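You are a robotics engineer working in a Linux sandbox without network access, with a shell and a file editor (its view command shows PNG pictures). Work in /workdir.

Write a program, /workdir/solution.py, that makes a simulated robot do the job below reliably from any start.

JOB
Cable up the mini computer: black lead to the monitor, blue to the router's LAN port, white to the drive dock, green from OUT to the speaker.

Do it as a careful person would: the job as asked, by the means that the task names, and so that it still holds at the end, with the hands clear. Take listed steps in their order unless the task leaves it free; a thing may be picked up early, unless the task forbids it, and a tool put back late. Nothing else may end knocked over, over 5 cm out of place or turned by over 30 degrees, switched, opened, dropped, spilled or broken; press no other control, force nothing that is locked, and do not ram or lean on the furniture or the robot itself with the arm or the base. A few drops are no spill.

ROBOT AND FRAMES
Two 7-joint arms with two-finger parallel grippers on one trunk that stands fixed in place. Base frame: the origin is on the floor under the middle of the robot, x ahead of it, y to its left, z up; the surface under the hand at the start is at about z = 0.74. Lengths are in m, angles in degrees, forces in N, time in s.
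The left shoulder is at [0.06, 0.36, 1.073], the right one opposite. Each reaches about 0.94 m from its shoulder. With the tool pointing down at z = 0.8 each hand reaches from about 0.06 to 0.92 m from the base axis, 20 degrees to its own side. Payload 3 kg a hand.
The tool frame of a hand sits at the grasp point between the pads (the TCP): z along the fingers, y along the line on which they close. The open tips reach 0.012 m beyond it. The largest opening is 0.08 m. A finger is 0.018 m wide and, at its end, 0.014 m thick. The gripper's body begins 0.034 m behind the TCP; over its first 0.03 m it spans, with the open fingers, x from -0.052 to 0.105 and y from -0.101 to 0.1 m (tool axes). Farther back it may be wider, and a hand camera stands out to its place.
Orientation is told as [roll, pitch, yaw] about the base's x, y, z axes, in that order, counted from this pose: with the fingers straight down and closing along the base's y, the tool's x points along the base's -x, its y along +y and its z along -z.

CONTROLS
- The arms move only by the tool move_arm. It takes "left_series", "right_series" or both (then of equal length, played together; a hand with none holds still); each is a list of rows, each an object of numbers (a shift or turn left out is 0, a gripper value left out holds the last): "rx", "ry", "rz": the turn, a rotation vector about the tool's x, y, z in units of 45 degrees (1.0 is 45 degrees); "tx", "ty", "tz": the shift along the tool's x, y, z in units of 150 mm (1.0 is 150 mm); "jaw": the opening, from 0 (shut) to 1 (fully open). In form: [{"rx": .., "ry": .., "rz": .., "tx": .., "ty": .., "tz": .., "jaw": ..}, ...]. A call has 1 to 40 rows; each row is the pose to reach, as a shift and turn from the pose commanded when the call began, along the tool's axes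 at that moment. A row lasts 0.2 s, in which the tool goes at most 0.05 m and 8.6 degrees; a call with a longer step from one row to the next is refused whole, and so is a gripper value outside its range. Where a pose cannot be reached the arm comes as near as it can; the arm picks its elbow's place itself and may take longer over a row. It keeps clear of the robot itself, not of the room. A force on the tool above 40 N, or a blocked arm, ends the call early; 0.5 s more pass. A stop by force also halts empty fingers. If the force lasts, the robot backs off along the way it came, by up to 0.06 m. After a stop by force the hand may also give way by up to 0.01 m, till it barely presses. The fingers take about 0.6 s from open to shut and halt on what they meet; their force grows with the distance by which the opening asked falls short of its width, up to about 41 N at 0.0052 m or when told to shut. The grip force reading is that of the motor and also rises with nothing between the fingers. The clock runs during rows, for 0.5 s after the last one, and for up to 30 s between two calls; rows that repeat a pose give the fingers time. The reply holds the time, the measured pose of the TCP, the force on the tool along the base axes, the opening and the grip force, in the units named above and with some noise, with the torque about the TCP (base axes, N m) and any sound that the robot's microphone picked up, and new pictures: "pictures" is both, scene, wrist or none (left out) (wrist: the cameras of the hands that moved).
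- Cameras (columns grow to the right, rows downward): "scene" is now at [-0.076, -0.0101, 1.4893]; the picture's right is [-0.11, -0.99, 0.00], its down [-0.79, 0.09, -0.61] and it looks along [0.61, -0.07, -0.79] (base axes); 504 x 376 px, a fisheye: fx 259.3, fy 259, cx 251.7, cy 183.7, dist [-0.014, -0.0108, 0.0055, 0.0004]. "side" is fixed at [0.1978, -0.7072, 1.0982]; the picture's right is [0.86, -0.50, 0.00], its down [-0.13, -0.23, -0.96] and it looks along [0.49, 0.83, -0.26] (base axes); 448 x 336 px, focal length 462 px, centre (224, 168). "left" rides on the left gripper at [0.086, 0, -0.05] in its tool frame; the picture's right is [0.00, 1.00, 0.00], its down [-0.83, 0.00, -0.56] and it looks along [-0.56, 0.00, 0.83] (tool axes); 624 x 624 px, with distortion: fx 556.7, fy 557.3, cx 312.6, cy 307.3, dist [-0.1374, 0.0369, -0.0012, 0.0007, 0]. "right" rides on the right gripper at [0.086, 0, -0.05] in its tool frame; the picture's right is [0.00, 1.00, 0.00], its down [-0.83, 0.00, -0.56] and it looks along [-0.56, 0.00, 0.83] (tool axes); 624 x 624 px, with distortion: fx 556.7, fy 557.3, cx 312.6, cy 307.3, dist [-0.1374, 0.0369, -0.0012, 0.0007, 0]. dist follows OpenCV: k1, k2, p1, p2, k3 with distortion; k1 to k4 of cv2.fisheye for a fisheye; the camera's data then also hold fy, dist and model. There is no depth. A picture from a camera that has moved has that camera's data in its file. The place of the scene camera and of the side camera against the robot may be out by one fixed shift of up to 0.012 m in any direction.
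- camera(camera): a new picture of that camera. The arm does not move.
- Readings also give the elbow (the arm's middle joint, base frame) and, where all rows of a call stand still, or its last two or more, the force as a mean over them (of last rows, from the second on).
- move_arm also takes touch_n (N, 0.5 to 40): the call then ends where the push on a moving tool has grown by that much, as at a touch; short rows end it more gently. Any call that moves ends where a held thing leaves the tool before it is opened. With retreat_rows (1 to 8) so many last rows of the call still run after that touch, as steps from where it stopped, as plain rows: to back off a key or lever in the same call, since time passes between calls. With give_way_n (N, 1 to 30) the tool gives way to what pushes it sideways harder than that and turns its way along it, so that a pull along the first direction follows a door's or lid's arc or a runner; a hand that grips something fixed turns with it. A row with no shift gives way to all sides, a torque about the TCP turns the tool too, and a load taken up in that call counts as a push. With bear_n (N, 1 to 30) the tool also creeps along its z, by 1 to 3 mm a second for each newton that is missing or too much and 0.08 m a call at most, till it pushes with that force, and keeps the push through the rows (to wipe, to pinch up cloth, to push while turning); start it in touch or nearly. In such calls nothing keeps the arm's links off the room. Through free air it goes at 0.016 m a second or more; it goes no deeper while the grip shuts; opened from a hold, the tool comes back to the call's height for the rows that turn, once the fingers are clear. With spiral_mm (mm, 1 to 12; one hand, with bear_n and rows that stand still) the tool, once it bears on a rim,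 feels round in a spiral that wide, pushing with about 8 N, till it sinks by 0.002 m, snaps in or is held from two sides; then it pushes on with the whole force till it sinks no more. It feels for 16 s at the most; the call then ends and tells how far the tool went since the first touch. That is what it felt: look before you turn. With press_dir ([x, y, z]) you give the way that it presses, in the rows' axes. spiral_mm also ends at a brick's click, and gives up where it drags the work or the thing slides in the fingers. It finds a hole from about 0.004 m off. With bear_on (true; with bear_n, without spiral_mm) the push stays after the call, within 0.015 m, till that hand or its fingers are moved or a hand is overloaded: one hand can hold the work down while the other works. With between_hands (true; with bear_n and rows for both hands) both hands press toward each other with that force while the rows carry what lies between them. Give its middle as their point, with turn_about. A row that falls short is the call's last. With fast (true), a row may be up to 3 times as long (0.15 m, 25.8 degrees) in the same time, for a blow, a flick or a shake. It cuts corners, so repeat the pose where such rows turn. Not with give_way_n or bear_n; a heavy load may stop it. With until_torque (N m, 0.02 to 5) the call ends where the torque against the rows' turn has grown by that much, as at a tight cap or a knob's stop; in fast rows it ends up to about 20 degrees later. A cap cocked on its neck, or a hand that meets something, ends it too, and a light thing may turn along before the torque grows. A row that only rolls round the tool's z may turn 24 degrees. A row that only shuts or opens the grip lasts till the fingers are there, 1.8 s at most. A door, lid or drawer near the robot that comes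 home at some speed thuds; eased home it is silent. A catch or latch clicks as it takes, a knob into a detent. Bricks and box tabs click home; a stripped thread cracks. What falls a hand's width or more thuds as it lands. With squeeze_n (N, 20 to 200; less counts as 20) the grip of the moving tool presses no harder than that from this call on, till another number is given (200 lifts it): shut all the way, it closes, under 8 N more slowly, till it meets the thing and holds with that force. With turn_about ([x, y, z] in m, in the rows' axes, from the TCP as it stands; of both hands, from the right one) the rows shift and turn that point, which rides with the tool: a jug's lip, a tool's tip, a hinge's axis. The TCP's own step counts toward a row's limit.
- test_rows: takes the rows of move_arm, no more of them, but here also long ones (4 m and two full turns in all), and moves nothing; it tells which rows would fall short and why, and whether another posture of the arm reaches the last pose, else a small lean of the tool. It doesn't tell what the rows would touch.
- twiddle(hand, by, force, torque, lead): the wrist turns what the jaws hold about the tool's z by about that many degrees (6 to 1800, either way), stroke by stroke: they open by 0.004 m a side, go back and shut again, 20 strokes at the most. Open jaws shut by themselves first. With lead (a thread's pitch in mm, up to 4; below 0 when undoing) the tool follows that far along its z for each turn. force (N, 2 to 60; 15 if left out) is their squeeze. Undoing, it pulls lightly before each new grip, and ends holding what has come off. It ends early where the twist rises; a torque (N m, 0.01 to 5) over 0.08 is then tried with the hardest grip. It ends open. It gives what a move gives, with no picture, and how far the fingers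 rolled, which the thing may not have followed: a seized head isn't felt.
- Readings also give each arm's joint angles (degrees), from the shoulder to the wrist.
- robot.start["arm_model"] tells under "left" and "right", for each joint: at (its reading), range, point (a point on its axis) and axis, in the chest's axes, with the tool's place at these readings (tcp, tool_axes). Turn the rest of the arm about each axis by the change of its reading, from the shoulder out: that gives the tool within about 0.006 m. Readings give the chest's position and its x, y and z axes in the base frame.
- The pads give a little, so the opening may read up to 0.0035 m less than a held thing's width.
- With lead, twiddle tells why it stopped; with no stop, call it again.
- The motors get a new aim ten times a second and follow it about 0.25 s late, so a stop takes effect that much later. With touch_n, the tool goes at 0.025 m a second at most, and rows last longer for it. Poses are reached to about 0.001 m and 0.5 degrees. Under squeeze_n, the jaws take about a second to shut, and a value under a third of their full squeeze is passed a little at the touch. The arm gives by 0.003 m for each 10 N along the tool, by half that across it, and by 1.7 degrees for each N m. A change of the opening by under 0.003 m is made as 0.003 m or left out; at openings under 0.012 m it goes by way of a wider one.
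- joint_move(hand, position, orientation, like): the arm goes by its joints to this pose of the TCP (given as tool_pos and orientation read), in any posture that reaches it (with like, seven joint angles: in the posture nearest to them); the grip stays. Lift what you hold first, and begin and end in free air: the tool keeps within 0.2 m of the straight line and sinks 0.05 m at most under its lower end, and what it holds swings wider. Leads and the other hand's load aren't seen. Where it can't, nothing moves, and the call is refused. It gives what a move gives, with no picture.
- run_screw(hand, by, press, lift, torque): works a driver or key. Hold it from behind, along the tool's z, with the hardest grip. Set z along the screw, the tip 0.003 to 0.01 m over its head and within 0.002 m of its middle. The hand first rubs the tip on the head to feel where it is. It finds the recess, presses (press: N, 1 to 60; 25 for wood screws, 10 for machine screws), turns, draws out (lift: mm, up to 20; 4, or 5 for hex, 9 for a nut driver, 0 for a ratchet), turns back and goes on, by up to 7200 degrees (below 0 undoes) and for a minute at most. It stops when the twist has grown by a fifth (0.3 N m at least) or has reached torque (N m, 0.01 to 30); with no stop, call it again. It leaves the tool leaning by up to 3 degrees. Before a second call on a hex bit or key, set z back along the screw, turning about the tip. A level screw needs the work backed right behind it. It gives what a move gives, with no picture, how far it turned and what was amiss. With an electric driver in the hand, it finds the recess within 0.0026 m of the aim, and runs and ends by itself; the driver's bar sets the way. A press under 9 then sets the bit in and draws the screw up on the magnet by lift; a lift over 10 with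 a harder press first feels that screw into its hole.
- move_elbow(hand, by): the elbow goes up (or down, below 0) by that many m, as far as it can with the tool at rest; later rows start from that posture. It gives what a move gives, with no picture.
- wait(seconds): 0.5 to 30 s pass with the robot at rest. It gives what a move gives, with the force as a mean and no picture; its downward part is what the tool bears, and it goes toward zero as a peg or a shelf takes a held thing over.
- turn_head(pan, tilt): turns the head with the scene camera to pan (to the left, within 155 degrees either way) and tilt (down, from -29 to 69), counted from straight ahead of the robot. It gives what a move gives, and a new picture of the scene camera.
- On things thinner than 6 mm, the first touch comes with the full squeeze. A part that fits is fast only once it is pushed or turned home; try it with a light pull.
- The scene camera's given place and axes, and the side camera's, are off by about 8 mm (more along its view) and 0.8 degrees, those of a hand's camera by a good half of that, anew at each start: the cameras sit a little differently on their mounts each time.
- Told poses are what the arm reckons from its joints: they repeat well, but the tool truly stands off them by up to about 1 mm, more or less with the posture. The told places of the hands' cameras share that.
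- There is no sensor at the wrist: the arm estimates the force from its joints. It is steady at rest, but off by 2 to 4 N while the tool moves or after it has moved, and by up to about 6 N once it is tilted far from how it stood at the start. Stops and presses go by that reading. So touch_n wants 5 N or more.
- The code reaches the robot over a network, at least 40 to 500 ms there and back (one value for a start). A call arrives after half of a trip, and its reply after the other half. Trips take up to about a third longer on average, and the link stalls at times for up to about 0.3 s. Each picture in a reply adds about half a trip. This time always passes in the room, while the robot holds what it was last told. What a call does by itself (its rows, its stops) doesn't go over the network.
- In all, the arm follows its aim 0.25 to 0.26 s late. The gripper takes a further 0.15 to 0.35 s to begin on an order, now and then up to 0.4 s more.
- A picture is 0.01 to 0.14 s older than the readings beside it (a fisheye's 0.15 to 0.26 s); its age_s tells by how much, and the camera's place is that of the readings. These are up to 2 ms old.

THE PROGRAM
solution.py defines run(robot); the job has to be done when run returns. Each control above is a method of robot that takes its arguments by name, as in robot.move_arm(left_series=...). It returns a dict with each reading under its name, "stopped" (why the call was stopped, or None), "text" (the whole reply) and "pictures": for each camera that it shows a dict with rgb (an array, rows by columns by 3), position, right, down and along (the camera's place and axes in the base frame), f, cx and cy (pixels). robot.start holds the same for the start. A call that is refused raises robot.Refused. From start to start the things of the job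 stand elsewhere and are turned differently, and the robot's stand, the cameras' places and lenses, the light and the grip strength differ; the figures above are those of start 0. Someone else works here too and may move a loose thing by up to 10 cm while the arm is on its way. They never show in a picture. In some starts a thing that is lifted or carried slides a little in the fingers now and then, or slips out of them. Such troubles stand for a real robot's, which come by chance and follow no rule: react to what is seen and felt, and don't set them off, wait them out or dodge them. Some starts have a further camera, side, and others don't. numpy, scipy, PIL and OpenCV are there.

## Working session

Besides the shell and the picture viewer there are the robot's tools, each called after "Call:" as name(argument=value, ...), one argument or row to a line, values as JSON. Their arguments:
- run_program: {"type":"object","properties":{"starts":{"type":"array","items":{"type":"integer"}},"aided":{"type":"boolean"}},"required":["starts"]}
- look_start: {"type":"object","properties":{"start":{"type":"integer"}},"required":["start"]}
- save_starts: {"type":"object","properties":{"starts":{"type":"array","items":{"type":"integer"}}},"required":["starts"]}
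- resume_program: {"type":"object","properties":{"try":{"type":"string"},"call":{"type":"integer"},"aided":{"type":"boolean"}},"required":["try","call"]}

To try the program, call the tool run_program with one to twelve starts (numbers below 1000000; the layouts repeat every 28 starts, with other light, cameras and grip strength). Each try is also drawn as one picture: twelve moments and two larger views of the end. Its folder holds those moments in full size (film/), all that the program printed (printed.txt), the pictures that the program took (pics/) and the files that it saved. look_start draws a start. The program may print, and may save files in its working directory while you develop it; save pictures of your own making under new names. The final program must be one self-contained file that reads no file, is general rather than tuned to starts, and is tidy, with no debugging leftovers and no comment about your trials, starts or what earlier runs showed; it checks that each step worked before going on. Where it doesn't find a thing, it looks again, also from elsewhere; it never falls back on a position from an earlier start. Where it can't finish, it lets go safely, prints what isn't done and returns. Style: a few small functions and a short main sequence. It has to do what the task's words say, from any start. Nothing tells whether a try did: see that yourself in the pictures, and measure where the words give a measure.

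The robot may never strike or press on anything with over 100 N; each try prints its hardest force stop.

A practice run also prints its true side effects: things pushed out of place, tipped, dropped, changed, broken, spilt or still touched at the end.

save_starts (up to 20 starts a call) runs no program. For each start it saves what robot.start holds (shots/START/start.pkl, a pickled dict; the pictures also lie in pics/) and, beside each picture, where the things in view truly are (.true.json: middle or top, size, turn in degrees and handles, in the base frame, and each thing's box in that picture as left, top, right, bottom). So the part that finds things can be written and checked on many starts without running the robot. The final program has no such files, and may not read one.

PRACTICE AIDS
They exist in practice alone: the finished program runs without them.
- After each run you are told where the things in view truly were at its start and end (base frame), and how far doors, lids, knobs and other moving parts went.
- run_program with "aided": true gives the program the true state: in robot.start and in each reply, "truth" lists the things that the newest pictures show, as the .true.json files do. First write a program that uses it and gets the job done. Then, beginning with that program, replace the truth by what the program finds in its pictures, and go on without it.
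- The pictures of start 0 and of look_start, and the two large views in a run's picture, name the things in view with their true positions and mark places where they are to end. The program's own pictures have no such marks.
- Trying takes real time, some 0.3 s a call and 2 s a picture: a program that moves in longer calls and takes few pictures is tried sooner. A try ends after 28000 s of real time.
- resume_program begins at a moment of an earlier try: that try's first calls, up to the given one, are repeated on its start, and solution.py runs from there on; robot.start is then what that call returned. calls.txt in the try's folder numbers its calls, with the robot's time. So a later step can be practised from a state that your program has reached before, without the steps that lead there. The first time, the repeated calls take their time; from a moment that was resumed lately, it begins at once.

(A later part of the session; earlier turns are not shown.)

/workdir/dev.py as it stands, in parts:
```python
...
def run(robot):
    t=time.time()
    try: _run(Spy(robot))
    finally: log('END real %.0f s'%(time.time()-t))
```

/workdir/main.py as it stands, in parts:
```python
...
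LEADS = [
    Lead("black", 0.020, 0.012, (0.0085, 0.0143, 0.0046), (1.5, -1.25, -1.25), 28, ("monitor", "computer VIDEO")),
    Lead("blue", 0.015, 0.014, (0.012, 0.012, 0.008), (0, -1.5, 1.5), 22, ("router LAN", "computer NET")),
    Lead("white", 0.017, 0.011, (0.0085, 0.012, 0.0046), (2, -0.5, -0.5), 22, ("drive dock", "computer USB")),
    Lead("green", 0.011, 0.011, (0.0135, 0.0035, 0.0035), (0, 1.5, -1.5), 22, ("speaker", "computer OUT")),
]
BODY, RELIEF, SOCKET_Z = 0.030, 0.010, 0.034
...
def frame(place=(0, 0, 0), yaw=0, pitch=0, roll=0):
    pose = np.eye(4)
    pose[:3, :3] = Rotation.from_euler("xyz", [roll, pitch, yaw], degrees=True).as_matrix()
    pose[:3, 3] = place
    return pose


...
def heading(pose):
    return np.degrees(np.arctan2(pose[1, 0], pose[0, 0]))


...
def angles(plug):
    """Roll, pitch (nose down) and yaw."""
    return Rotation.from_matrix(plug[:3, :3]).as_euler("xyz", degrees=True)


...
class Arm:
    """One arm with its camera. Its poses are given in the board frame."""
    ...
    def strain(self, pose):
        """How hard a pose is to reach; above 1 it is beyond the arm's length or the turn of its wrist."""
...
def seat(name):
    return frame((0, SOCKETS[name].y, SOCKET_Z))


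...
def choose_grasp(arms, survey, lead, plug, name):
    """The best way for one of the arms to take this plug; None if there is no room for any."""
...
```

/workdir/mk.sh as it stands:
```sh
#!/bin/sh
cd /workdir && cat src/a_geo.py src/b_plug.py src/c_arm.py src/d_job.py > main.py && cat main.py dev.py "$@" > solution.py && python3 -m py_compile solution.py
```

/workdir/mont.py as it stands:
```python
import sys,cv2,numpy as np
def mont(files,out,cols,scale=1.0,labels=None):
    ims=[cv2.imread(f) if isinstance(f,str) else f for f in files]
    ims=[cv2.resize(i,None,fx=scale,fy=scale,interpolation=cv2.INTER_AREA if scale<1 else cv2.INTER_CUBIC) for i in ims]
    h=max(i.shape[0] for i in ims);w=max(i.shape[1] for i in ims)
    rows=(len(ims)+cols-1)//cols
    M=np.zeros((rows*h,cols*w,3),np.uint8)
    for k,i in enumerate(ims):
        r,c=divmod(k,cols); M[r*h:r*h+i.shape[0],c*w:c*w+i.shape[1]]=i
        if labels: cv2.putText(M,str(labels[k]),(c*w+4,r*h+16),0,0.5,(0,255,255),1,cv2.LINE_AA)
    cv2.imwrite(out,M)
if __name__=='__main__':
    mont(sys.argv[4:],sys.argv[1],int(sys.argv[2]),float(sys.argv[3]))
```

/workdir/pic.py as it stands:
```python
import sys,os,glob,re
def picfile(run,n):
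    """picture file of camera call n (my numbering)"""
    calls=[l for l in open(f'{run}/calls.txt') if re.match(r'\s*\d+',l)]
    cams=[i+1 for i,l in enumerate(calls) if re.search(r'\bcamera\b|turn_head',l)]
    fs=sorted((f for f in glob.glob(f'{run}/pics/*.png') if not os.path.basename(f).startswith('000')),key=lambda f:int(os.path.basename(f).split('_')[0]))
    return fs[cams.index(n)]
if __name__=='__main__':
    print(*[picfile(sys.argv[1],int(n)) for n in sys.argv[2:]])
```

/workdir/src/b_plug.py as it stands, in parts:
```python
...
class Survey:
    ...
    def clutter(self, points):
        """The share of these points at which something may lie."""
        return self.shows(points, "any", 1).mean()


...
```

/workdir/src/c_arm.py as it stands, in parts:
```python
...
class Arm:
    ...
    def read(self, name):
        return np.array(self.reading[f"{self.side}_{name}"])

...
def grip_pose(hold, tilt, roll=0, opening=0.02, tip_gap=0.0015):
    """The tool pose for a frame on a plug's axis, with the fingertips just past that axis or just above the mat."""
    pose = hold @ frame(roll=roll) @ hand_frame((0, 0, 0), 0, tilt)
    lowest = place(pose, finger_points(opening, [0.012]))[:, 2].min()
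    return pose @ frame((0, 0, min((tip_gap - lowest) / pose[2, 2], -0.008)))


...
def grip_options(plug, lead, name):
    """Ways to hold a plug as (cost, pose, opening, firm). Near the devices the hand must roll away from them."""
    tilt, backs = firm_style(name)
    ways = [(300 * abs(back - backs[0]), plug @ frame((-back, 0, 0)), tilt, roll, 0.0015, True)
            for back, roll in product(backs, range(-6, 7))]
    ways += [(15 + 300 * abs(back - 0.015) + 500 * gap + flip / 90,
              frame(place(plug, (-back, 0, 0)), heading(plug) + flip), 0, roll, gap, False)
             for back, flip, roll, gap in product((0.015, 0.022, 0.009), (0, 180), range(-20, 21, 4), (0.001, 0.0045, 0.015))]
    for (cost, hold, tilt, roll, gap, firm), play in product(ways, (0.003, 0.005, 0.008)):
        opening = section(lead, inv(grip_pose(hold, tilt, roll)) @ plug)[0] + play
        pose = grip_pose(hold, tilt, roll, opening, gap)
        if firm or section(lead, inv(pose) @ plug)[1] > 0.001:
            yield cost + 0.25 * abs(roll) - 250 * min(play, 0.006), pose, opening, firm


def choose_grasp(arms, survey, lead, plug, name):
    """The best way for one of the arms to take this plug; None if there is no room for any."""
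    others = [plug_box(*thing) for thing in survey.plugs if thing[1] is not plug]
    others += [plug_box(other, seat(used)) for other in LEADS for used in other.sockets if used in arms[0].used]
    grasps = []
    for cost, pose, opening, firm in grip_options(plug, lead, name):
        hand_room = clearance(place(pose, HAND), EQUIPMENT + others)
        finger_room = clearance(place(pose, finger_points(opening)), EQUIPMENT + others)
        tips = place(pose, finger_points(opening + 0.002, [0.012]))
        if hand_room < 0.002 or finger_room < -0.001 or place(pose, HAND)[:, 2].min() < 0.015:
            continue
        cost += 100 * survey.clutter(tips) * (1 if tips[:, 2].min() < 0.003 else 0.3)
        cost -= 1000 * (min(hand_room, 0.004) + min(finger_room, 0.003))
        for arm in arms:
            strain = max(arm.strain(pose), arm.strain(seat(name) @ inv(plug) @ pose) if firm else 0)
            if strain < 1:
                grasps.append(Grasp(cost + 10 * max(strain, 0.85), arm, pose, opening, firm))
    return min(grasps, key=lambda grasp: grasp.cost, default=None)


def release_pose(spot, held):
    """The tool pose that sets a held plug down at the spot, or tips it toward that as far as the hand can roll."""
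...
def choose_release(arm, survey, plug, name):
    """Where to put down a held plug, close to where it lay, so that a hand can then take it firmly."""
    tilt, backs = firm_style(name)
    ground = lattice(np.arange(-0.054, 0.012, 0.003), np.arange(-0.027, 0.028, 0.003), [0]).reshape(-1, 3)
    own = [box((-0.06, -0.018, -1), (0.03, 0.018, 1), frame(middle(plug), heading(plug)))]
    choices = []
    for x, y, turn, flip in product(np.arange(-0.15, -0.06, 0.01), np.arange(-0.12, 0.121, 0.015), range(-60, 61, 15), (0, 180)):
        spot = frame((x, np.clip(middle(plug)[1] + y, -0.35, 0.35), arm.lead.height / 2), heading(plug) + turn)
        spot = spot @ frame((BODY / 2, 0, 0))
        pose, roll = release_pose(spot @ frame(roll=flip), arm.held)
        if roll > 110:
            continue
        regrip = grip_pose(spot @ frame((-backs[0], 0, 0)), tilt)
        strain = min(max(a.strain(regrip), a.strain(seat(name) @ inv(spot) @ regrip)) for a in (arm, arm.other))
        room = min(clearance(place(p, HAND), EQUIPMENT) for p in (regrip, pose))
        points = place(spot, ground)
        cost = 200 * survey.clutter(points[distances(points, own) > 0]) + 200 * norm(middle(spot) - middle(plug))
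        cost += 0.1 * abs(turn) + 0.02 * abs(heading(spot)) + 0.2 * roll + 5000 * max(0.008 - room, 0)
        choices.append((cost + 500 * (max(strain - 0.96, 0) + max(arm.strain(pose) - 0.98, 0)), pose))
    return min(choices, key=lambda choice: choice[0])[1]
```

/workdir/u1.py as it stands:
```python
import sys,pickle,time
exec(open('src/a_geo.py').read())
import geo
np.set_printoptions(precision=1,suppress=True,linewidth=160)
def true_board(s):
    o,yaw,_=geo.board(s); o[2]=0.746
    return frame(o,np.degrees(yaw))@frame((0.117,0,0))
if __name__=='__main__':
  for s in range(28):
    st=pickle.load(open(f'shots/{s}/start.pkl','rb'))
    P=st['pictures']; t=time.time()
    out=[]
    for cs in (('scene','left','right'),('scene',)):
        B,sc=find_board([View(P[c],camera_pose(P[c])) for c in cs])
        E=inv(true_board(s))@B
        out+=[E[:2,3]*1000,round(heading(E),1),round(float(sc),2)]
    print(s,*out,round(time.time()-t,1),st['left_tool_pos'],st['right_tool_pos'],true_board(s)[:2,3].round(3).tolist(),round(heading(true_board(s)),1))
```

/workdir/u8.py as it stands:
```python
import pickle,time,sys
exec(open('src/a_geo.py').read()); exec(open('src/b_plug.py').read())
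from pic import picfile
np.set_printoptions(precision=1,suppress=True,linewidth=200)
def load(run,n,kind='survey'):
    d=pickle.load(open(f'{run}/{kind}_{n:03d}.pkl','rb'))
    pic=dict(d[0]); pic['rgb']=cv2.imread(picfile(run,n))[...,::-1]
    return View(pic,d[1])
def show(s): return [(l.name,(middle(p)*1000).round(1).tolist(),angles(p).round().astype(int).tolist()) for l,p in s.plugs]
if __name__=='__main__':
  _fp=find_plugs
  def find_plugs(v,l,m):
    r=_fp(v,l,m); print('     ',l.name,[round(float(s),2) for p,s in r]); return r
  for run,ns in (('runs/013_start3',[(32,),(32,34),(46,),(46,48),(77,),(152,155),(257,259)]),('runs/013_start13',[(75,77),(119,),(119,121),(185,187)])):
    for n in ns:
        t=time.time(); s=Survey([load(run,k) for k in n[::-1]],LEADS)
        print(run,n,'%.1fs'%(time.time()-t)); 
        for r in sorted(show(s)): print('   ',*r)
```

View /workdir/v/a.png

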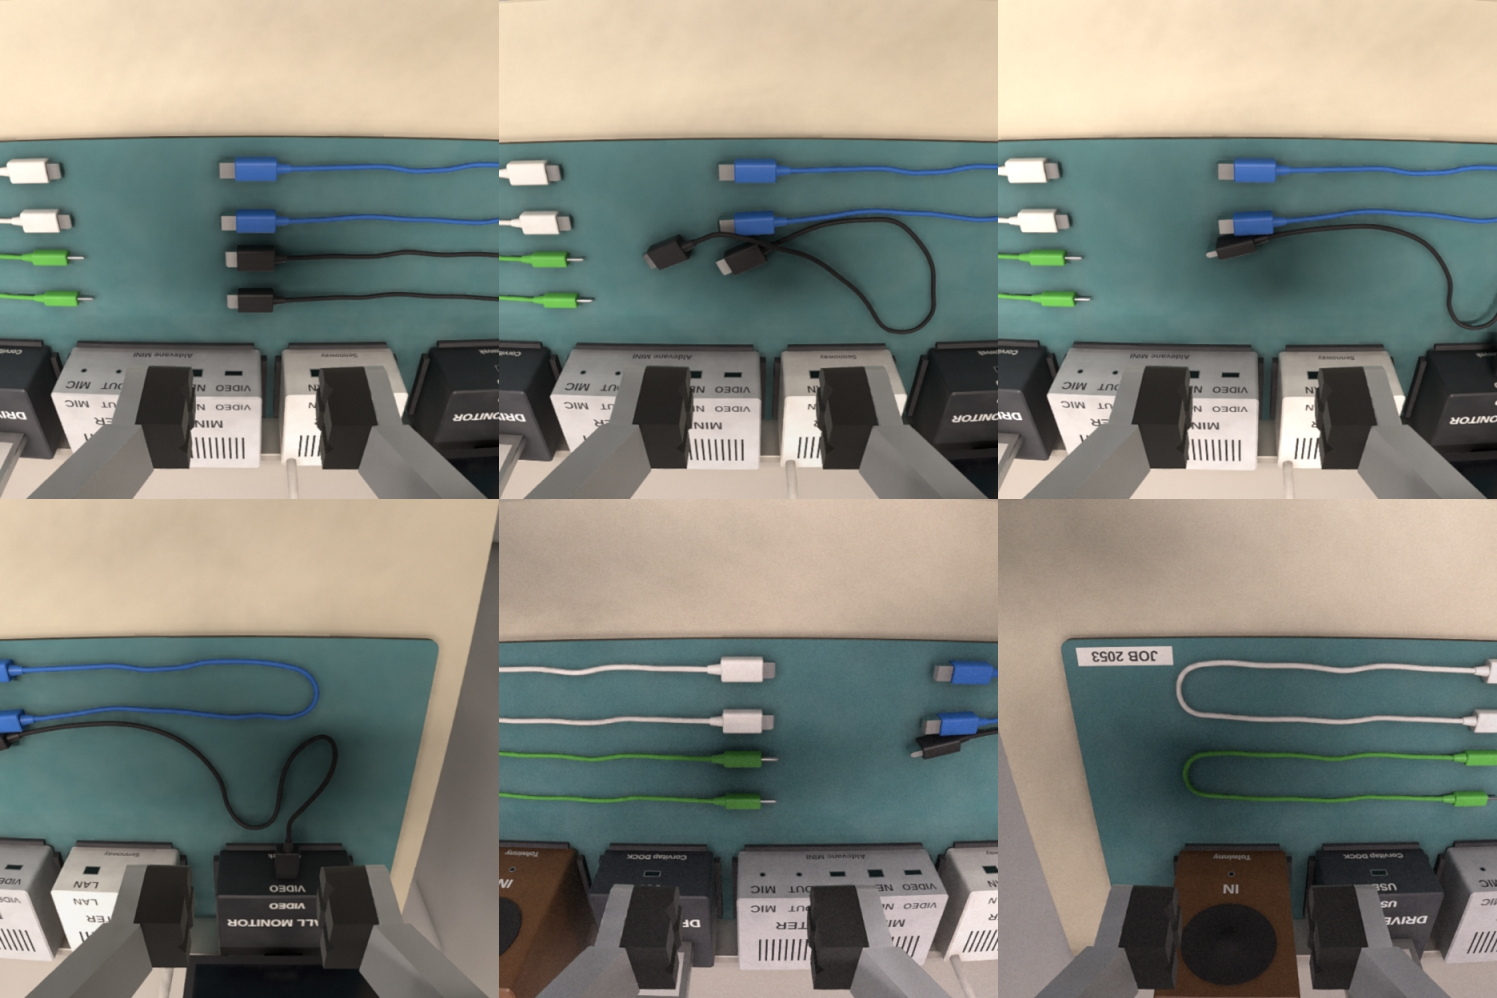

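```bash
cd /workdir && grep -v "^   #" runs/013_start13/log.txt | grep -E "connect|survey|choose|lay_down" | cut -c1-230
```

```text
> connect black monitor
  survey #32 [('black', -100.8, 85.2, -88), ('black', -58.6, 85.0, -88), ('blue', -176.9, 86.6, -89), ('blue', -134.7, 86.6, -89), ('white', -176.9, -85.6, 90), ('white', -134.8, -85.7, 90), ('green', -100.8, -85.9, 90), ('green',
  = choose_grasp left firm cost 27.6 (-101.5 87.7 17.2 | 4.1 -15.0 -89.4) open 25.3 strain 0.78
  = choose_grasp left loose cost 20.1 (-60.9 84.9 18.7 | 12.0 0.0 -88.5) open 29.0 strain 0.80
  survey #34 [('black', -100.2, 85.8, -90), ('black', -57.9, 85.8, -89), ('blue', -176.3, 86.3, -91), ('blue', -134.4, 86.9, -91), ('white', -134.5, -88.0, 89), ('white', -134.1, -82.5, 88), ('green', -100.2, -86.2, 90), ('green',
  = choose_grasp left firm cost 14.5 (-101.0 91.4 17.4 | 5.2 -14.9 -91.3) open 23.4 strain 0.78
> connect black computer VIDEO
  survey #61 [('black', -62.3, 92.1, -69), ('blue', -176.7, 86.6, -89), ('blue', -135.1, 86.5, -89), ('white', -177.0, -85.5, 90), ('white', -135.0, -85.5, 90), ('green', -101.0, -85.7, 90), ('green', -59.1, -86.0, 90)]
  = choose_grasp left loose cost 19.9 (-64.4 91.3 18.6 | 12.0 0.0 -69.2) open 29.0 strain 0.80
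  survey #63 [('black', -61.9, 92.8, -70), ('blue', -134.7, 86.4, -91), ('white', -134.5, -82.5, 89)]
  = choose_grasp left loose cost 19.9 (-64.1 92.1 18.4 | 12.0 0.0 -70.5) open 29.0 strain 0.80
  = choose_spot (-90.0 18.7 6.0 | 0.0 0.0 0.0)
> lay_down left
  survey #75 [('black', -109.9, 25.5, -57), ('blue', -177.0, 86.4, -88), ('blue', -135.3, 82.3, -89), ('white', -177.0, -85.4, 89), ('white', -135.0, -85.4, 90), ('green', -101.2, -85.6, 90), ('green', -59.2, -85.5, 90)]
  = choose_grasp left firm cost 1.5 (-112.6 29.7 15.4 | 0.0 -15.0 -57.0) open 28.0 strain 0.75
  survey #77 [('black', -109.5, 24.0, -54), ('blue', -176.8, 87.0, -90), ('blue', -134.6, 81.9, -89), ('white', -176.7, -86.8, 90), ('white', -176.5, -80.9, -90), ('green', -58.3, -85.4, 90)]
  = choose_grasp left firm cost 1.5 (-112.5 28.0 15.3 | 0.0 -15.0 -54.1) open 28.0 strain 0.75
  survey #97 [('black', -122.9, 37.5, -66), ('blue', -176.9, 86.7, -88), ('blue', -135.1, 82.2, -89), ('white', -177.1, -85.4, 89), ('white', -135.1, -85.4, 90), ('green', -101.2, -85.6, 90), ('green', -59.2, -85.6, 90)]
  = choose_grasp left firm cost 1.5 (-125.0 42.0 15.4 | 0.0 -15.0 -65.8) open 28.0 strain 0.74
  survey #99 [('black', -122.6, 35.5, -61), ('blue', -176.6, 87.4, -90), ('blue', -134.2, 82.0, -90), ('white', -176.5, -86.5, 90), ('white', -176.4, -80.4, -90), ('green', -100.3, -85.3, 90), ('green', -58.3, -85.0, 90)]
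  = choose_grasp left firm cost 1.5 (-125.0 39.9 15.3 | 0.0 -15.0 -61.5) open 28.0 strain 0.73
  survey #119 [('black', -106.7, 61.6, -35), ('blue', -176.8, 86.5, -89), ('blue', -134.6, 82.4, -89), ('blue', -134.6, 82.4, -89), ('white', -176.8, -85.6, 90), ('white', -134.7, -85.7, 90), ('green', -100.7, -85.8, 90), ('green'
  = choose_grasp left firm cost 2.9 (-108.4 62.8 15.4 | 0.0 -15.0 -34.5) open 25.0 strain 0.74
  survey #121 [('black', -104.4, 59.3, -31), ('blue', -176.7, 87.3, -89), ('blue', -134.6, 81.6, -90), ('blue', -134.6, 83.1, -90), ('white', -134.7, -86.9, 89), ('green', -100.7, -85.1, 90)]
  = choose_grasp left firm cost 1.6 (-108.7 61.8 15.3 | 0.0 -15.0 -31.2) open 28.0 strain 0.73
  survey #141 [('black', -119.6, 43.0, -58), ('blue', -176.9, 86.5, -88), ('blue', -135.1, 82.4, -90), ('white', -176.9, -85.7, 90), ('white', -134.8, -85.6, 90), ('green', -100.9, -85.7, 90), ('green', -58.9, -85.7, 90)]
  = choose_grasp left firm cost 1.5 (-122.2 47.2 15.4 | 0.0 -15.0 -57.6) open 28.0 strain 0.73
  survey #143 [('black', -117.9, 39.6, -53), ('blue', -176.3, 87.2, -89), ('blue', -134.3, 82.1, -90), ('white', -176.4, -86.2, 90), ('white', -176.3, -80.8, -90), ('green', -58.3, -85.0, 90)]
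  = choose_grasp left firm cost 1.5 (-120.9 43.6 15.3 | 0.0 -15.0 -53.1) open 28.0 strain 0.73
  survey #163 [('black', -111.1, 62.0, -41), ('blue', -176.9, 86.1, -89), ('blue', -134.8, 82.5, -90), ('blue', -134.8, 82.5, -90), ('white', -176.8, -86.1, 90), ('white', -134.7, -86.0, 90), ('green', -100.7, -86.3, 90), ('green'
  = choose_grasp left firm cost 7.9 (-112.6 63.3 15.4 | 0.0 -15.0 -40.5) open 28.0 strain 0.73
  survey #165 [('black', -108.3, 58.9, -36), ('blue', -176.3, 86.7, -89), ('blue', -134.3, 81.1, -90), ('blue', -134.2, 83.0, -91), ('white', -134.2, -87.2, 90), ('green', -100.1, -85.8, 90)]
  = choose_grasp left firm cost 2.9 (-109.9 60.1 15.3 | -0.0 -15.0 -36.3) open 28.0 strain 0.73
  survey #185 [('black', -112.7, 65.4, -29), ('blue', -176.9, 86.5, -89), ('blue', -134.7, 82.1, -90), ('white', -176.8, -85.9, 90), ('white', -134.8, -85.7, 90), ('green', -100.8, -85.8, 90), ('green', -58.8, -85.9, 90)]
  = choose_grasp left firm cost 8.1 (-114.4 66.4 15.4 | 0.0 -15.0 -29.1) open 28.0 strain 0.72
  survey #187 [('black', -113.2, 64.8, -26), ('blue', -176.6, 87.2, -89), ('blue', -134.7, 83.5, -91), ('green', -101.0, -85.3, 90), ('green', -59.0, -84.7, -90)]
  = choose_grasp left firm cost 5.5 (-115.0 65.6 15.3 | 0.0 -15.0 -25.9) open 25.0 strain 0.72
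  survey #231 [('black', -106.6, 62.9, -35), ('blue', -176.6, 86.3, -88), ('blue', -134.5, 82.6, -90), ('blue', -134.5, 82.6, -90), ('white', -177.2, -86.0, 90), ('white', -135.1, -86.0, 90), ('green', -101.1, -86.2, 90), ('green'
  = choose_grasp left firm cost 3.0 (-108.2 64.0 15.4 | 0.0 -15.0 -34.6) open 28.0 strain 0.74
  survey #233 [('black', -104.1, 61.1, -31), ('blue', -176.1, 87.2, -89), ('blue', -134.1, 81.2, -90), ('blue', -134.0, 83.7, -90), ('white', -134.5, -86.9, 89), ('green', -100.4, -85.0, 91)]
  = choose_grasp left firm cost 1.9 (-108.4 63.7 15.3 | 0.0 -15.0 -31.3) open 28.0 strain 0.73
  survey #259 [('black', -86.5, 52.6, -42), ('blue', -176.2, 86.2, -88), ('blue', -134.2, 82.8, -90), ('white', -176.8, -85.9, 90), ('white', -134.8, -85.9, 90), ('green', -100.8, -86.2, 90), ('green', -58.8, -86.2, 90)]
  = choose_grasp left firm cost 1.5 (-90.3 55.9 15.4 | -0.0 -15.0 -41.7) open 28.0 strain 0.77
  survey #261 [('black', -86.2, 52.7, -41), ('blue', -176.2, 87.2, -90), ('blue', -134.1, 84.1, -90), ('white', -134.6, -86.6, 90), ('green', -100.5, -85.0, 90)]
  = choose_grasp left firm cost 1.5 (-90.0 55.9 15.2 | 0.0 -15.0 -40.6) open 28.0 strain 0.77
> connect blue router LAN
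  survey #285 [('blue', -176.4, 86.3, -88), ('blue', -134.4, 82.9, -90), ('white', -176.7, -85.9, 89), ('white', -134.7, -85.7, 90), ('green', -100.7, -85.9, 90), ('green', -58.7, -85.9, 90)]
  = choose_grasp left firm cost 11.8 (-176.5 91.0 15.4 | 0.0 -15.0 -88.1) open 20.0 strain 0.69
  = choose_grasp left firm cost 1.5 (-134.5 87.7 15.4 | 0.0 -15.0 -89.5) open 23.0 strain 0.75
  survey #287 [('blue', -175.2, 86.7, -90), ('blue', -133.5, 83.8, -91), ('white', -176.1, -87.6, 89), ('white', -134.0, -87.5, 89), ('white', -133.9, -83.0, -91), ('green', -99.6, -87.3, 91)]
  = choose_grasp left firm cost 1.5 (-133.4 88.5 15.4 | 0.0 -15.0 -90.9) open 23.0 strain 0.75
> connect blue computer NET
  survey #313 [('blue', -179.1, 82.0, -71), ('white', -176.6, -86.1, 90), ('white', -134.5, -86.0, 90), ('green', -100.5, -86.1, 90), ('green', -58.3, -86.2, 90)]
  = choose_grasp left firm cost 18.7 (-179.6 83.6 15.4 | 0.0 -15.0 -71.1) open 20.0 strain 0.67
  survey #315 [('blue', -178.4, 82.3, -72), ('white', -134.1, -87.7, 89)]
  = choose_grasp left firm cost 21.2 (-179.0 84.0 15.4 | 0.0 -15.0 -72.1) open 18.0 strain 0.67
> connect white drive dock
  survey #342 [('white', -176.4, -84.9, 89), ('white', -134.4, -84.9, 89), ('green', -100.7, -85.0, 90), ('green', -58.8, -85.1, 90)]
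  = choose_grasp right firm cost 13.3 (-176.6 -90.1 15.8 | -1.0 -15.0 89.6) open 20.1 strain 0.84
  = choose_grasp right firm cost 7.4 (-134.6 -93.0 15.4 | 0.0 -15.0 88.9) open 22.0 strain 0.88
  survey #344 [('white', -176.5, -85.6, 90), ('white', -134.3, -85.7, 90), ('green', -100.2, -85.2, 90), ('green', -58.2, -85.5, 90)]
  = choose_grasp right firm cost 2.5 (-134.4 -90.9 15.4 | 0.0 -15.0 89.9) open 22.0 strain 0.89
> connect white computer USB
  survey #370 [('white', -178.6, -77.1, 73), ('green', -100.8, -84.9, 90), ('green', -58.7, -85.1, 90)]
  = choose_grasp left firm cost 20.0 (-179.4 -79.2 15.8 | -1.0 -15.0 73.5) open 20.1 strain 0.91
  survey #373 [('white', -178.6, -78.0, 74), ('green', -100.4, -85.5, 90), ('green', -58.1, -85.5, 89)]
  = choose_grasp left firm cost 25.7 (-179.2 -80.0 15.4 | 0.0 -15.0 73.6) open 20.0 strain 0.91
> connect green speaker
  survey #400 [('green', -99.9, -84.8, 90), ('green', -57.9, -85.1, 90)]
  = choose_grasp right firm cost 3.3 (-101.2 -99.4 18.8 | -6.9 -29.8 93.2) open 19.5 strain 0.87
  = choose_grasp right loose cost 20.5 (-60.0 -92.1 17.7 | -12.0 0.0 90.1) open 20.0 strain 0.97
  survey #402 [('green', -100.4, -85.3, 90), ('green', -58.2, -85.3, 90)]
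  = choose_grasp right firm cost 3.2 (-101.5 -99.8 18.7 | -6.9 -29.8 93.6) open 19.5 strain 0.87
> connect green computer OUT
  survey #428 [('green', -59.5, -86.5, 74)]
  = choose_grasp left loose cost 20.3 (-63.6 -92.6 17.7 | -12.0 0.0 73.9) open 20.0 strain 0.85
  survey #431 [('green', -60.1, -87.1, 74)]
  = choose_grasp left loose cost 20.3 (-64.1 -93.3 17.7 | -12.0 0.0 74.1) open 20.0 strain 0.85
  = choose_spot (-120.0 -27.7 5.5 | 0.0 0.0 0.0)
> lay_down left
  survey #444 [('green', -130.2, -25.5, 22)]
  = choose_grasp left firm cost 1.6 (-135.0 -27.4 15.4 | 0.0 -15.0 22.1) open 19.0 strain 0.72
  survey #447 [('green', -131.1, -26.0, 22)]
  = choose_grasp left firm cost 1.6 (-135.9 -27.9 15.4 | 0.0 -15.0 21.8) open 19.0 strain 0.72
> connect black monitor
> connect black computer VIDEO
> connect blue router LAN
> connect blue computer NET
> connect white drive dock
> connect white computer USB
> connect green speaker
> connect green computer OUT
```

```bash
cd /workdir && grep -v "^   #" runs/013_start13/log.txt | sed -n 20,75p | grep -v survey | cut -c1-160; python3 - <<'E'
from pic import picfile
import subprocess
fs=[picfile('runs/013_start13',n) for n in (61,75,97,285,313,342,370,400,428)]
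subprocess.run(['python3','mont.py','v/a.png','3','0.7']+fs)
E
```

```text
  = is_fast (False, '(-9.4 0.4 -0.8 | -0.1 0.5 0.2)')
  = is_fast (True, '(-0.1 -2.3 0.4 | -0.2 1.8 0.6)')
  fit seat #59 change (5.3 0.2 0.5 | 0.0 -1.5 1.0) score 0.55
  fit seat #59 change (12.3 0.2 0.6 | 0.1 -1.6 1.0) score 0.55
  = see_seated (5.3 0.2 0.6 | 0.1 -1.6 1.0)
> connect black computer VIDEO
  = choose_grasp left loose cost 19.9 (-64.4 91.3 18.6 | 12.0 0.0 -69.2) open 29.0 strain 0.80
  = choose_grasp left loose cost 19.9 (-64.1 92.1 18.4 | 12.0 0.0 -70.5) open 29.0 strain 0.80
> take left black
  fit last #65 change (2.3 0.6 -1.0 | 0.3 -1.7 -0.1) score 0.99
  = choose_spot (-90.0 18.7 6.0 | 0.0 0.0 0.0)
> lay_down left
  = choose_grasp left firm cost 1.5 (-112.6 29.7 15.4 | 0.0 -15.0 -57.0) open 28.0 strain 0.75
  = choose_grasp left firm cost 1.5 (-112.5 28.0 15.3 | 0.0 -15.0 -54.1) open 28.0 strain 0.75
> take left black
  fit last #79 change (2.2 0.1 -2.3 | 0.0 9.1 -0.4) score 0.75
> insert left computer VIDEO
OFFSET (0, 0, 0.0012)
  = see_socket ('computer VIDEO', '(0.9 0.0 -0.3 | 0.0 0.0 0.0)')
  fit hand #91 change (-3.8 0.3 1.5 | 0.5 -0.1 -0.1) score 0.22
!! insert #91 the black plug sits askew in the fingers
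> recover left
> recover right
  = choose_grasp left firm cost 1.5 (-125.0 42.0 15.4 | 0.0 -15.0 -65.8) open 28.0 strain 0.74
  = choose_grasp left firm cost 1.5 (-125.0 39.9 15.3 | 0.0 -15.0 -61.5) open 28.0 strain 0.73
> take left black
  fit last #101 change (0.1 -0.1 -0.9 | -0.1 6.2 -0.6) score 0.69
> insert left computer VIDEO
OFFSET (0, 0, 0.0025)
  = see_socket ('computer VIDEO', '(0.8 -0.1 -0.1 | 0.0 0.0 0.0)')
  fit hand #113 change (-3.3 0.1 -1.5 | 0.3 8.4 -0.0) score 0.39
!! insert #113 the black plug sits askew in the fingers
> recover left
> recover right
  = choose_grasp left firm cost 2.9 (-108.4 62.8 15.4 | 0.0 -15.0 -34.5) open 25.0 strain 0.74
  = choose_grasp left firm cost 1.6 (-108.7 61.8 15.3 | 0.0 -15.0 -31.2) open 28.0 strain 0.73
> take left black
  fit last #123 change (-1.0 -0.4 -0.0 | -0.0 2.7 -0.6) score 0.52
> insert left computer VIDEO
OFFSET (0, 0, -0.0012)
  = see_socket ('computer VIDEO', '(-0.1 -0.0 0.2 | 0.0 0.0 0.0)')
  fit hand #135 change (-4.9 0.2 0.0 | -0.5 3.6 -0.1) score 0.39
!! insert #135 the black plug sits askew in the fingers
> recover left
> recover right
  = choose_grasp left firm cost 1.5 (-122.2 47.2 15.4 | 0.0 -15.0 -57.6) open 28.0 strain 0.73
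```

View /workdir/v/a.png

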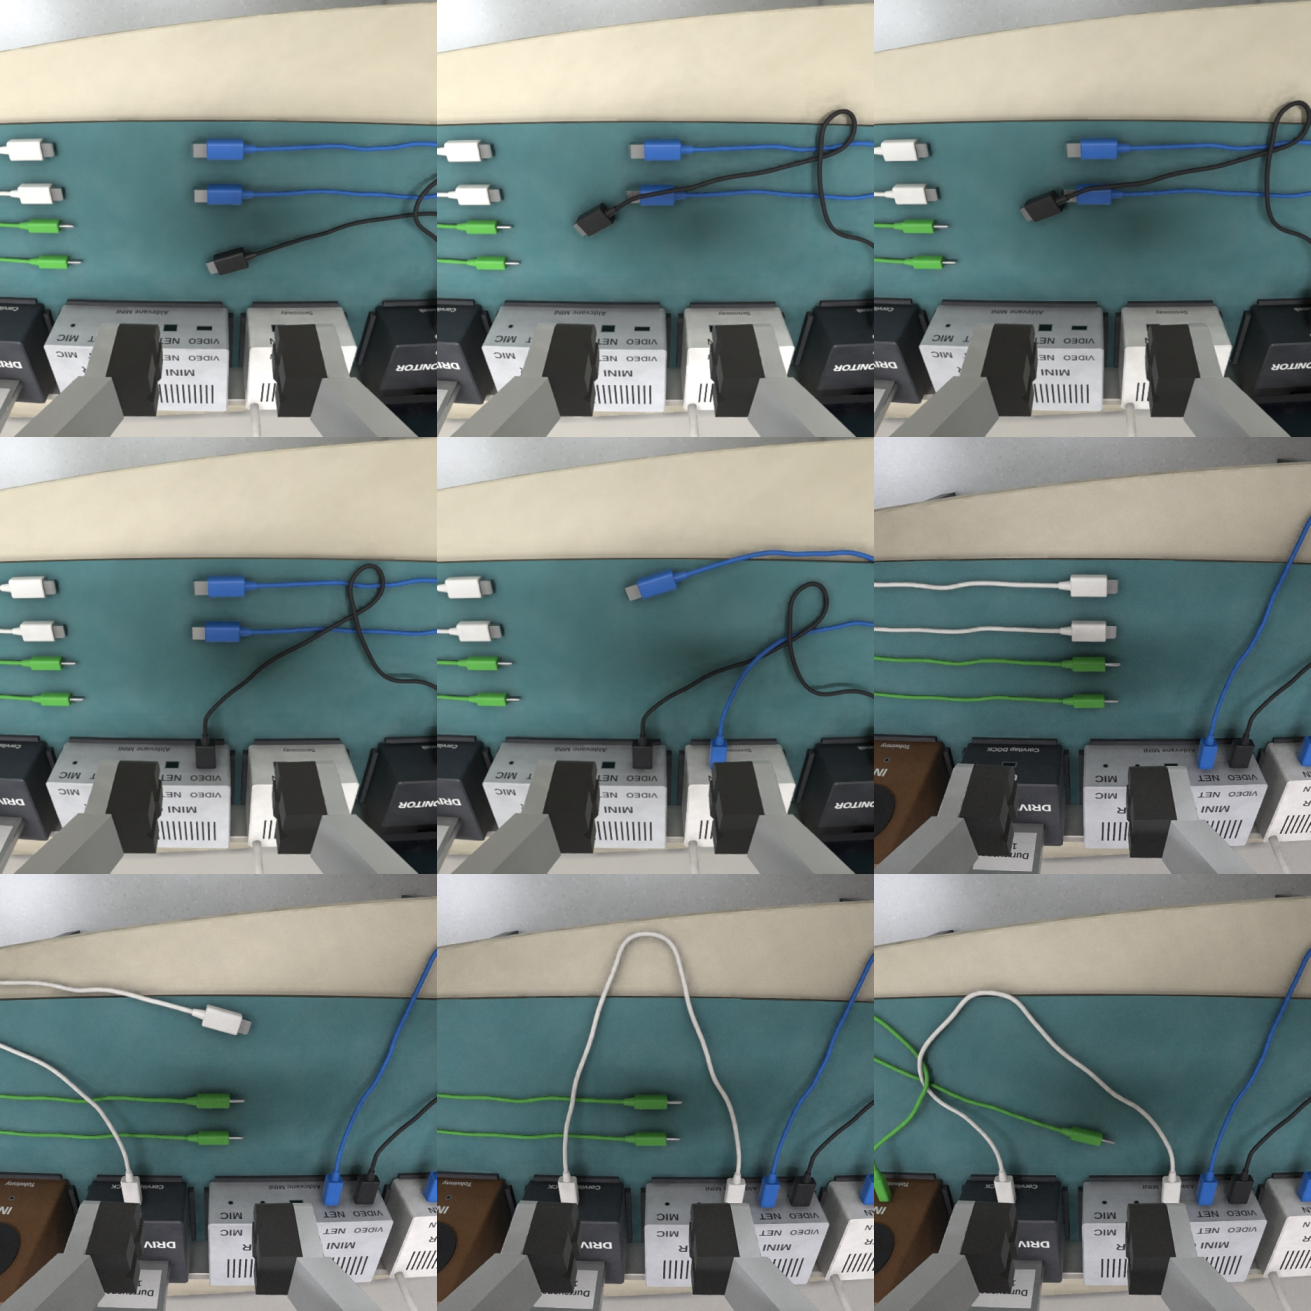

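```bash
cd /workdir && python3 - <<'E'
import re
p='src/c_arm.py'; s=open(p).read()
s=s.replace('''        cost += 100 * survey.clutter(tips) * (1 if tips[:, 2].min() < 0.003 else 0.3)
''','''        if len(survey.views) > 1:
            cost += 100 * survey.clutter(tips) * (1 if tips[:, 2].min() < 0.003 else 0.3)
''')
s=s.replace("flip / 90,","flip / 45,")
s=s.replace('''        pose, roll = release_pose(spot @ frame(roll=flip), arm.held)
        if roll > 110:
            continue
        regrip = grip_pose(spot @ frame((-backs[0], 0, 0)), tilt)
''','''        pose, roll = release_pose(spot, arm.held @ frame(roll=flip))
        if roll > 110:
            continue
        regrip = grip_pose(spot @ frame((-backs[0], 0, 0)), tilt, -np.sin(np.radians(heading(spot))) * 3)
''')
s=s.replace("0.1 * abs(turn) + 0.02 * abs(heading(spot))","0.2 * abs(turn) + 0.02 * abs(heading(spot))")
open(p,'w').write(s)
E
./mk.sh && python3 u12.py
```

```text
(32,) black (-58.7 84.0 5.9 | -0.0 -0.0 -90.1) -> ('left', False, 18.8, '(-61.4 84.0 18.4 | 12.0 0.0 -90.1)', np.float64(26.3)) 0.3s
      release (-112.6 9.0 19.5 | 12.0 0.0 -90.1) plug (-110.0 9.0 7.0 | 0.0 0.0 -90.1) 1.0s
(32,) black (-100.8 83.7 5.9 | 0.0 -0.0 -89.6) -> ('left', True, np.float64(5.4), '(-101.6 89.7 17.2 | 4.1 -15.0 -90.7)', np.float64(23.5)) 0.3s
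(34, 32) black (-58.2 84.5 5.3 | -0.0 0.0 -89.9) -> ('left', False, np.float64(19.2), '(-60.9 84.5 18.2 | 12.0 0.0 -89.9)', np.float64(24.3)) 0.3s
      release (-112.7 9.5 19.9 | 12.0 -0.0 -89.9) plug (-110.0 9.5 7.0 | 0.0 0.0 -89.9) 1.3s
(34, 32) black (-100.3 84.5 5.4 | -0.0 0.0 -89.8) -> ('left', True, np.float64(14.4), '(-101.4 93.7 17.6 | 5.2 -14.9 -91.1)', np.float64(23.6)) 0.7s
(155, 152) black (-116.0 70.9 9.3 | 89.5 0.8 -74.0) -> ('left', False, np.float64(32.1), '(-114.4 65.2 27.0 | 0.0 0.0 -74.0)', np.float64(17.2)) 0.4s
      release (-118.9 77.4 29.6 | 38.0 -0.6 -74.5) plug (-110.0 85.9 15.6 | 127.5 0.0 -74.0) 2.3s
(48, 46) black (-107.8 14.9 5.0 | 0.6 12.2 -61.2) -> ('left', True, np.float64(0.3), '(-109.5 17.8 14.2 | 0.5 -2.8 -61.3)', np.float64(28.0)) 0.4s
(48, 46) black (-101.6 76.5 2.2 | 4.9 -4.1 -64.4) -> None 0.4s
(82,) green (-58.4 -85.0 5.5 | -0.0 -0.0 89.1) -> ('left', False, np.float64(22.9), '(-61.0 -85.0 17.8 | 12.0 0.0 -90.9)', np.float64(20.3)) 0.3s
      release (-102.5 -24.3 19.3 | 12.0 -0.0 -105.9) plug (-100.0 -25.0 7.0 | 0.0 0.0 74.1) 1.3s
(82,) green (-100.5 -84.8 5.5 | -0.0 -0.0 89.6) -> ('right', False, np.float64(19.6), '(-102.0 -84.8 15.9 | -8.0 0.0 89.6)', np.float64(14.9)) 0.3s
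      release (-101.4 -114.4 17.6 | -8.0 0.0 74.6) plug (-100.0 -114.8 7.3 | 0.0 0.0 74.6) 1.3s
(82,) green (-58.4 -85.0 5.5 | -0.0 -0.0 89.1) -> ('left', False, np.float64(22.9), '(-61.0 -85.0 17.8 | 12.0 0.0 -90.9)', np.float64(20.3)) 0.3s
      release (-102.5 -24.3 19.3 | 12.0 -0.0 -105.9) plug (-100.0 -25.0 7.0 | 0.0 0.0 74.1) 1.3s
(82,) green (-100.5 -84.8 5.5 | -0.0 -0.0 89.6) -> ('right', False, np.float64(19.6), '(-102.0 -84.8 15.9 | -8.0 0.0 89.6)', np.float64(14.9)) 0.3s
      release (-151.4 -25.2 17.6 | -8.0 0.0 104.6) plug (-150.0 -24.8 7.3 | 0.0 0.0 104.6) 1.3s
(259, 257) blue (-175.9 84.8 6.8 | 0.0 0.0 -90.0) -> ('left', True, np.float64(0.1), '(-175.9 90.2 15.4 | 0.0 -15.0 -90.0)', np.float64(23.0)) 0.5s
(259, 257) blue (-133.3 84.6 7.1 | -0.0 0.0 -86.0) -> None 0.4s
```

```bash
cd /workdir && cat > u13.py <<'E'
import pickle,time
exec(open('main.py').read())
from u1 import true_board
class R: pass
class S: plugs=[]; views=[0]
def pz(P): return '(%.1f %.1f %.1f | %.1f %.1f %.1f)'%(*(P[:3,3]*1000),*angles(P))
def tz(P): return pz(P@np.diag([-1.,1,-1,1]))
for st in range(28):
    r=R(); r.start=pickle.load(open(f'shots/{st}/start.pkl','rb')); B=true_board(st); used=set()
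    arms=[Arm(r,s,B,used) for s in ('left','right')]; arms[0].other,arms[1].other=arms[1],arms[0]
    out=[]
    for lead,xs,sg in zip(LEADS,((-.1005,-.0585),(-.1345,-.1765),(-.1345,-.1765),(-.1005,-.0585)),(1,1,-1,-1)):
        for x,name in zip(xs,lead.sockets):
            p=frame((x,.085*sg,lead.height/2),-90*sg)@frame((BODY/2,0,0))
            g=choose_grasp(arms,S,lead,p,name)
            out.append(g and '%s%s%.2f/%.2f'%(g.arm.side[0],'F' if g.firm else '-',g.arm.strain(g.pose),g.arm.strain(seat(name)@inv(p)@g.pose)))
    print(st,pz(B),*out)
E
python3 u13.py
```

```text
0 (744.4 -7.3 746.0 | 0.0 0.0 -1.8) lF0.77/0.78 l-0.82/0.96 lF0.75/0.83 lF0.69/0.89 rF0.73/0.80 rF0.68/0.90 r-0.79/0.83 r-0.81/0.97
1 (777.6 50.4 746.0 | 0.0 0.0 -6.8) lF0.80/0.86 l-0.84/0.97 lF0.78/0.86 lF0.72/0.89 rF0.80/0.85 rF0.75/0.98 r-0.86/0.86 r-0.88/1.05
2 (776.0 80.3 746.0 | 0.0 0.0 -1.4) lF0.77/0.82 l-0.82/0.95 lF0.75/0.84 lF0.69/0.87 rF0.82/0.88 rF0.77/1.00 r-0.89/0.90 r-0.90/1.07
3 (810.0 182.5 746.0 | 0.0 0.0 0.0) lF0.80/0.87 l-0.83/0.95 lF0.77/0.86 lF0.71/0.88 rF0.94/0.99 r-0.93/1.18 r-0.99/1.00 l-0.89/1.11
4 (783.9 51.4 746.0 | 0.0 0.0 -2.9) lF0.80/0.84 l-0.84/0.97 lF0.77/0.86 lF0.72/0.90 rF0.81/0.87 rF0.76/0.99 r-0.87/0.89 r-0.89/1.06
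5 (788.4 58.7 746.0 | 0.0 0.0 1.0) lF0.79/0.82 l-0.84/0.97 lF0.77/0.85 lF0.71/0.90 rF0.83/0.90 rF0.78/1.00 r-0.89/0.93 r-0.91/1.07
6 (761.4 84.2 746.0 | 0.0 0.0 -1.8) lF0.75/0.80 l-0.79/0.93 lF0.73/0.82 lF0.67/0.85 rF0.81/0.87 rF0.76/0.99 r-0.87/0.88 r-0.89/1.06
7 (797.8 81.4 746.0 | 0.0 0.0 1.5) lF0.80/0.83 l-0.84/0.98 lF0.77/0.86 lF0.72/0.90 rF0.86/0.92 r-0.84/1.09 r-0.91/0.95 r-0.93/1.10
8 (765.9 50.9 746.0 | 0.0 0.0 -2.9) lF0.77/0.82 l-0.82/0.95 lF0.75/0.84 lF0.69/0.88 rF0.79/0.85 rF0.74/0.97 r-0.85/0.87 r-0.87/1.04
9 (800.0 84.7 746.0 | 0.0 0.0 -0.7) lF0.80/0.85 l-0.84/0.98 lF0.78/0.87 lF0.72/0.90 rF0.86/0.92 r-0.84/1.09 r-0.92/0.94 r-0.94/1.10
10 (742.5 24.7 746.0 | 0.0 0.0 0.4) lF0.75/0.76 l-0.80/0.93 lF0.72/0.80 lF0.67/0.86 rF0.75/0.82 rF0.70/0.92 r-0.81/0.85 r-0.83/0.99
11 (757.2 62.6 746.0 | 0.0 0.0 -4.0) lF0.76/0.81 l-0.80/0.93 lF0.74/0.82 lF0.68/0.86 rF0.79/0.84 rF0.74/0.97 r-0.85/0.85 r-0.87/1.04
12 (774.5 -7.4 746.0 | 0.0 0.0 -6.3) lF0.82/0.86 l-0.86/1.00 lF0.80/0.88 lF0.74/0.92 rF0.76/0.82 rF0.71/0.94 r-0.82/0.84 r-0.84/1.01
13 (778.9 165.9 746.0 | 0.0 0.0 -6.2) lF0.77/0.87 l-0.80/0.92 lF0.75/0.84 lF0.69/0.85 rF0.89/0.93 r-0.89/1.13 r-0.96/0.91 r-0.97/1.15
14 (779.3 81.2 746.0 | 0.0 0.0 1.7) lF0.77/0.80 l-0.82/0.95 lF0.75/0.83 lF0.69/0.88 rF0.83/0.90 rF0.78/1.00 r-0.89/0.92 r-0.91/1.07
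15 (772.6 60.2 746.0 | 0.0 0.0 6.2) lF0.76/0.76 l-0.81/0.95 lF0.74/0.82 lF0.68/0.88 rF0.82/0.89 rF0.76/0.97 r-0.87/0.94 r-0.89/1.05
16 (791.0 50.2 746.0 | 0.0 0.0 -0.7) lF0.80/0.83 l-0.85/0.98 lF0.78/0.86 lF0.72/0.91 rF0.82/0.89 rF0.77/0.99 r-0.88/0.92 r-0.90/1.07
17 (792.5 45.7 746.0 | 0.0 0.0 0.4) lF0.80/0.83 l-0.85/0.99 lF0.78/0.86 lF0.72/0.91 rF0.83/0.89 rF0.77/0.99 r-0.88/0.92 r-0.90/1.06
18 (818.9 132.6 746.0 | 0.0 0.0 -2.2) lF0.82/0.89 l-0.86/0.98 lF0.80/0.89 lF0.74/0.91 rF0.91/0.97 r-0.90/1.15 r-0.97/0.97 r-0.99/1.16
19 (774.0 51.7 746.0 | 0.0 0.0 -0.7) lF0.78/0.81 l-0.82/0.96 lF0.76/0.84 lF0.70/0.89 rF0.80/0.87 rF0.75/0.97 r-0.86/0.89 r-0.88/1.05
20 (754.0 -16.0 746.0 | 0.0 0.0 -3.4) lF0.79/0.81 l-0.84/0.98 lF0.77/0.85 lF0.71/0.90 rF0.74/0.80 rF0.68/0.90 r-0.79/0.83 r-0.81/0.97
21 (768.6 79.1 746.0 | 0.0 0.0 2.7) lF0.75/0.78 l-0.80/0.94 lF0.73/0.81 lF0.67/0.86 rF0.82/0.89 rF0.77/0.99 r-0.88/0.92 r-0.90/1.06
22 (794.3 111.8 746.0 | 0.0 0.0 2.4) lF0.78/0.82 l-0.82/0.96 lF0.76/0.84 lF0.70/0.88 rF0.87/0.94 r-0.86/1.11 r-0.93/0.96 r-0.95/1.11
23 (781.0 44.3 746.0 | 0.0 0.0 0.7) lF0.79/0.81 l-0.83/0.97 lF0.76/0.85 lF0.71/0.90 rF0.81/0.88 rF0.76/0.98 r-0.87/0.91 r-0.89/1.05
24 (780.5 59.0 746.0 | 0.0 0.0 -4.6) lF0.80/0.85 l-0.83/0.97 lF0.77/0.86 lF0.71/0.89 rF0.81/0.87 rF0.76/0.99 r-0.87/0.88 r-0.89/1.06
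25 (793.0 68.1 746.0 | 0.0 0.0 5.4) lF0.78/0.79 l-0.84/0.98 lF0.76/0.84 lF0.71/0.90 rF0.85/0.92 rF0.81/1.00 r-0.90/0.97 r-0.92/1.08
26 (734.5 64.1 746.0 | 0.0 0.0 -0.4) lF0.72/0.75 l-0.77/0.90 lF0.70/0.78 lF0.64/0.83 rF0.76/0.82 rF0.71/0.94 r-0.82/0.84 r-0.84/1.01
27 (755.4 80.6 746.0 | 0.0 0.0 -2.5) lF0.75/0.80 l-0.79/0.92 lF0.72/0.81 lF0.67/0.85 rF0.80/0.85 rF0.75/0.98 r-0.86/0.86 r-0.88/1.05
```

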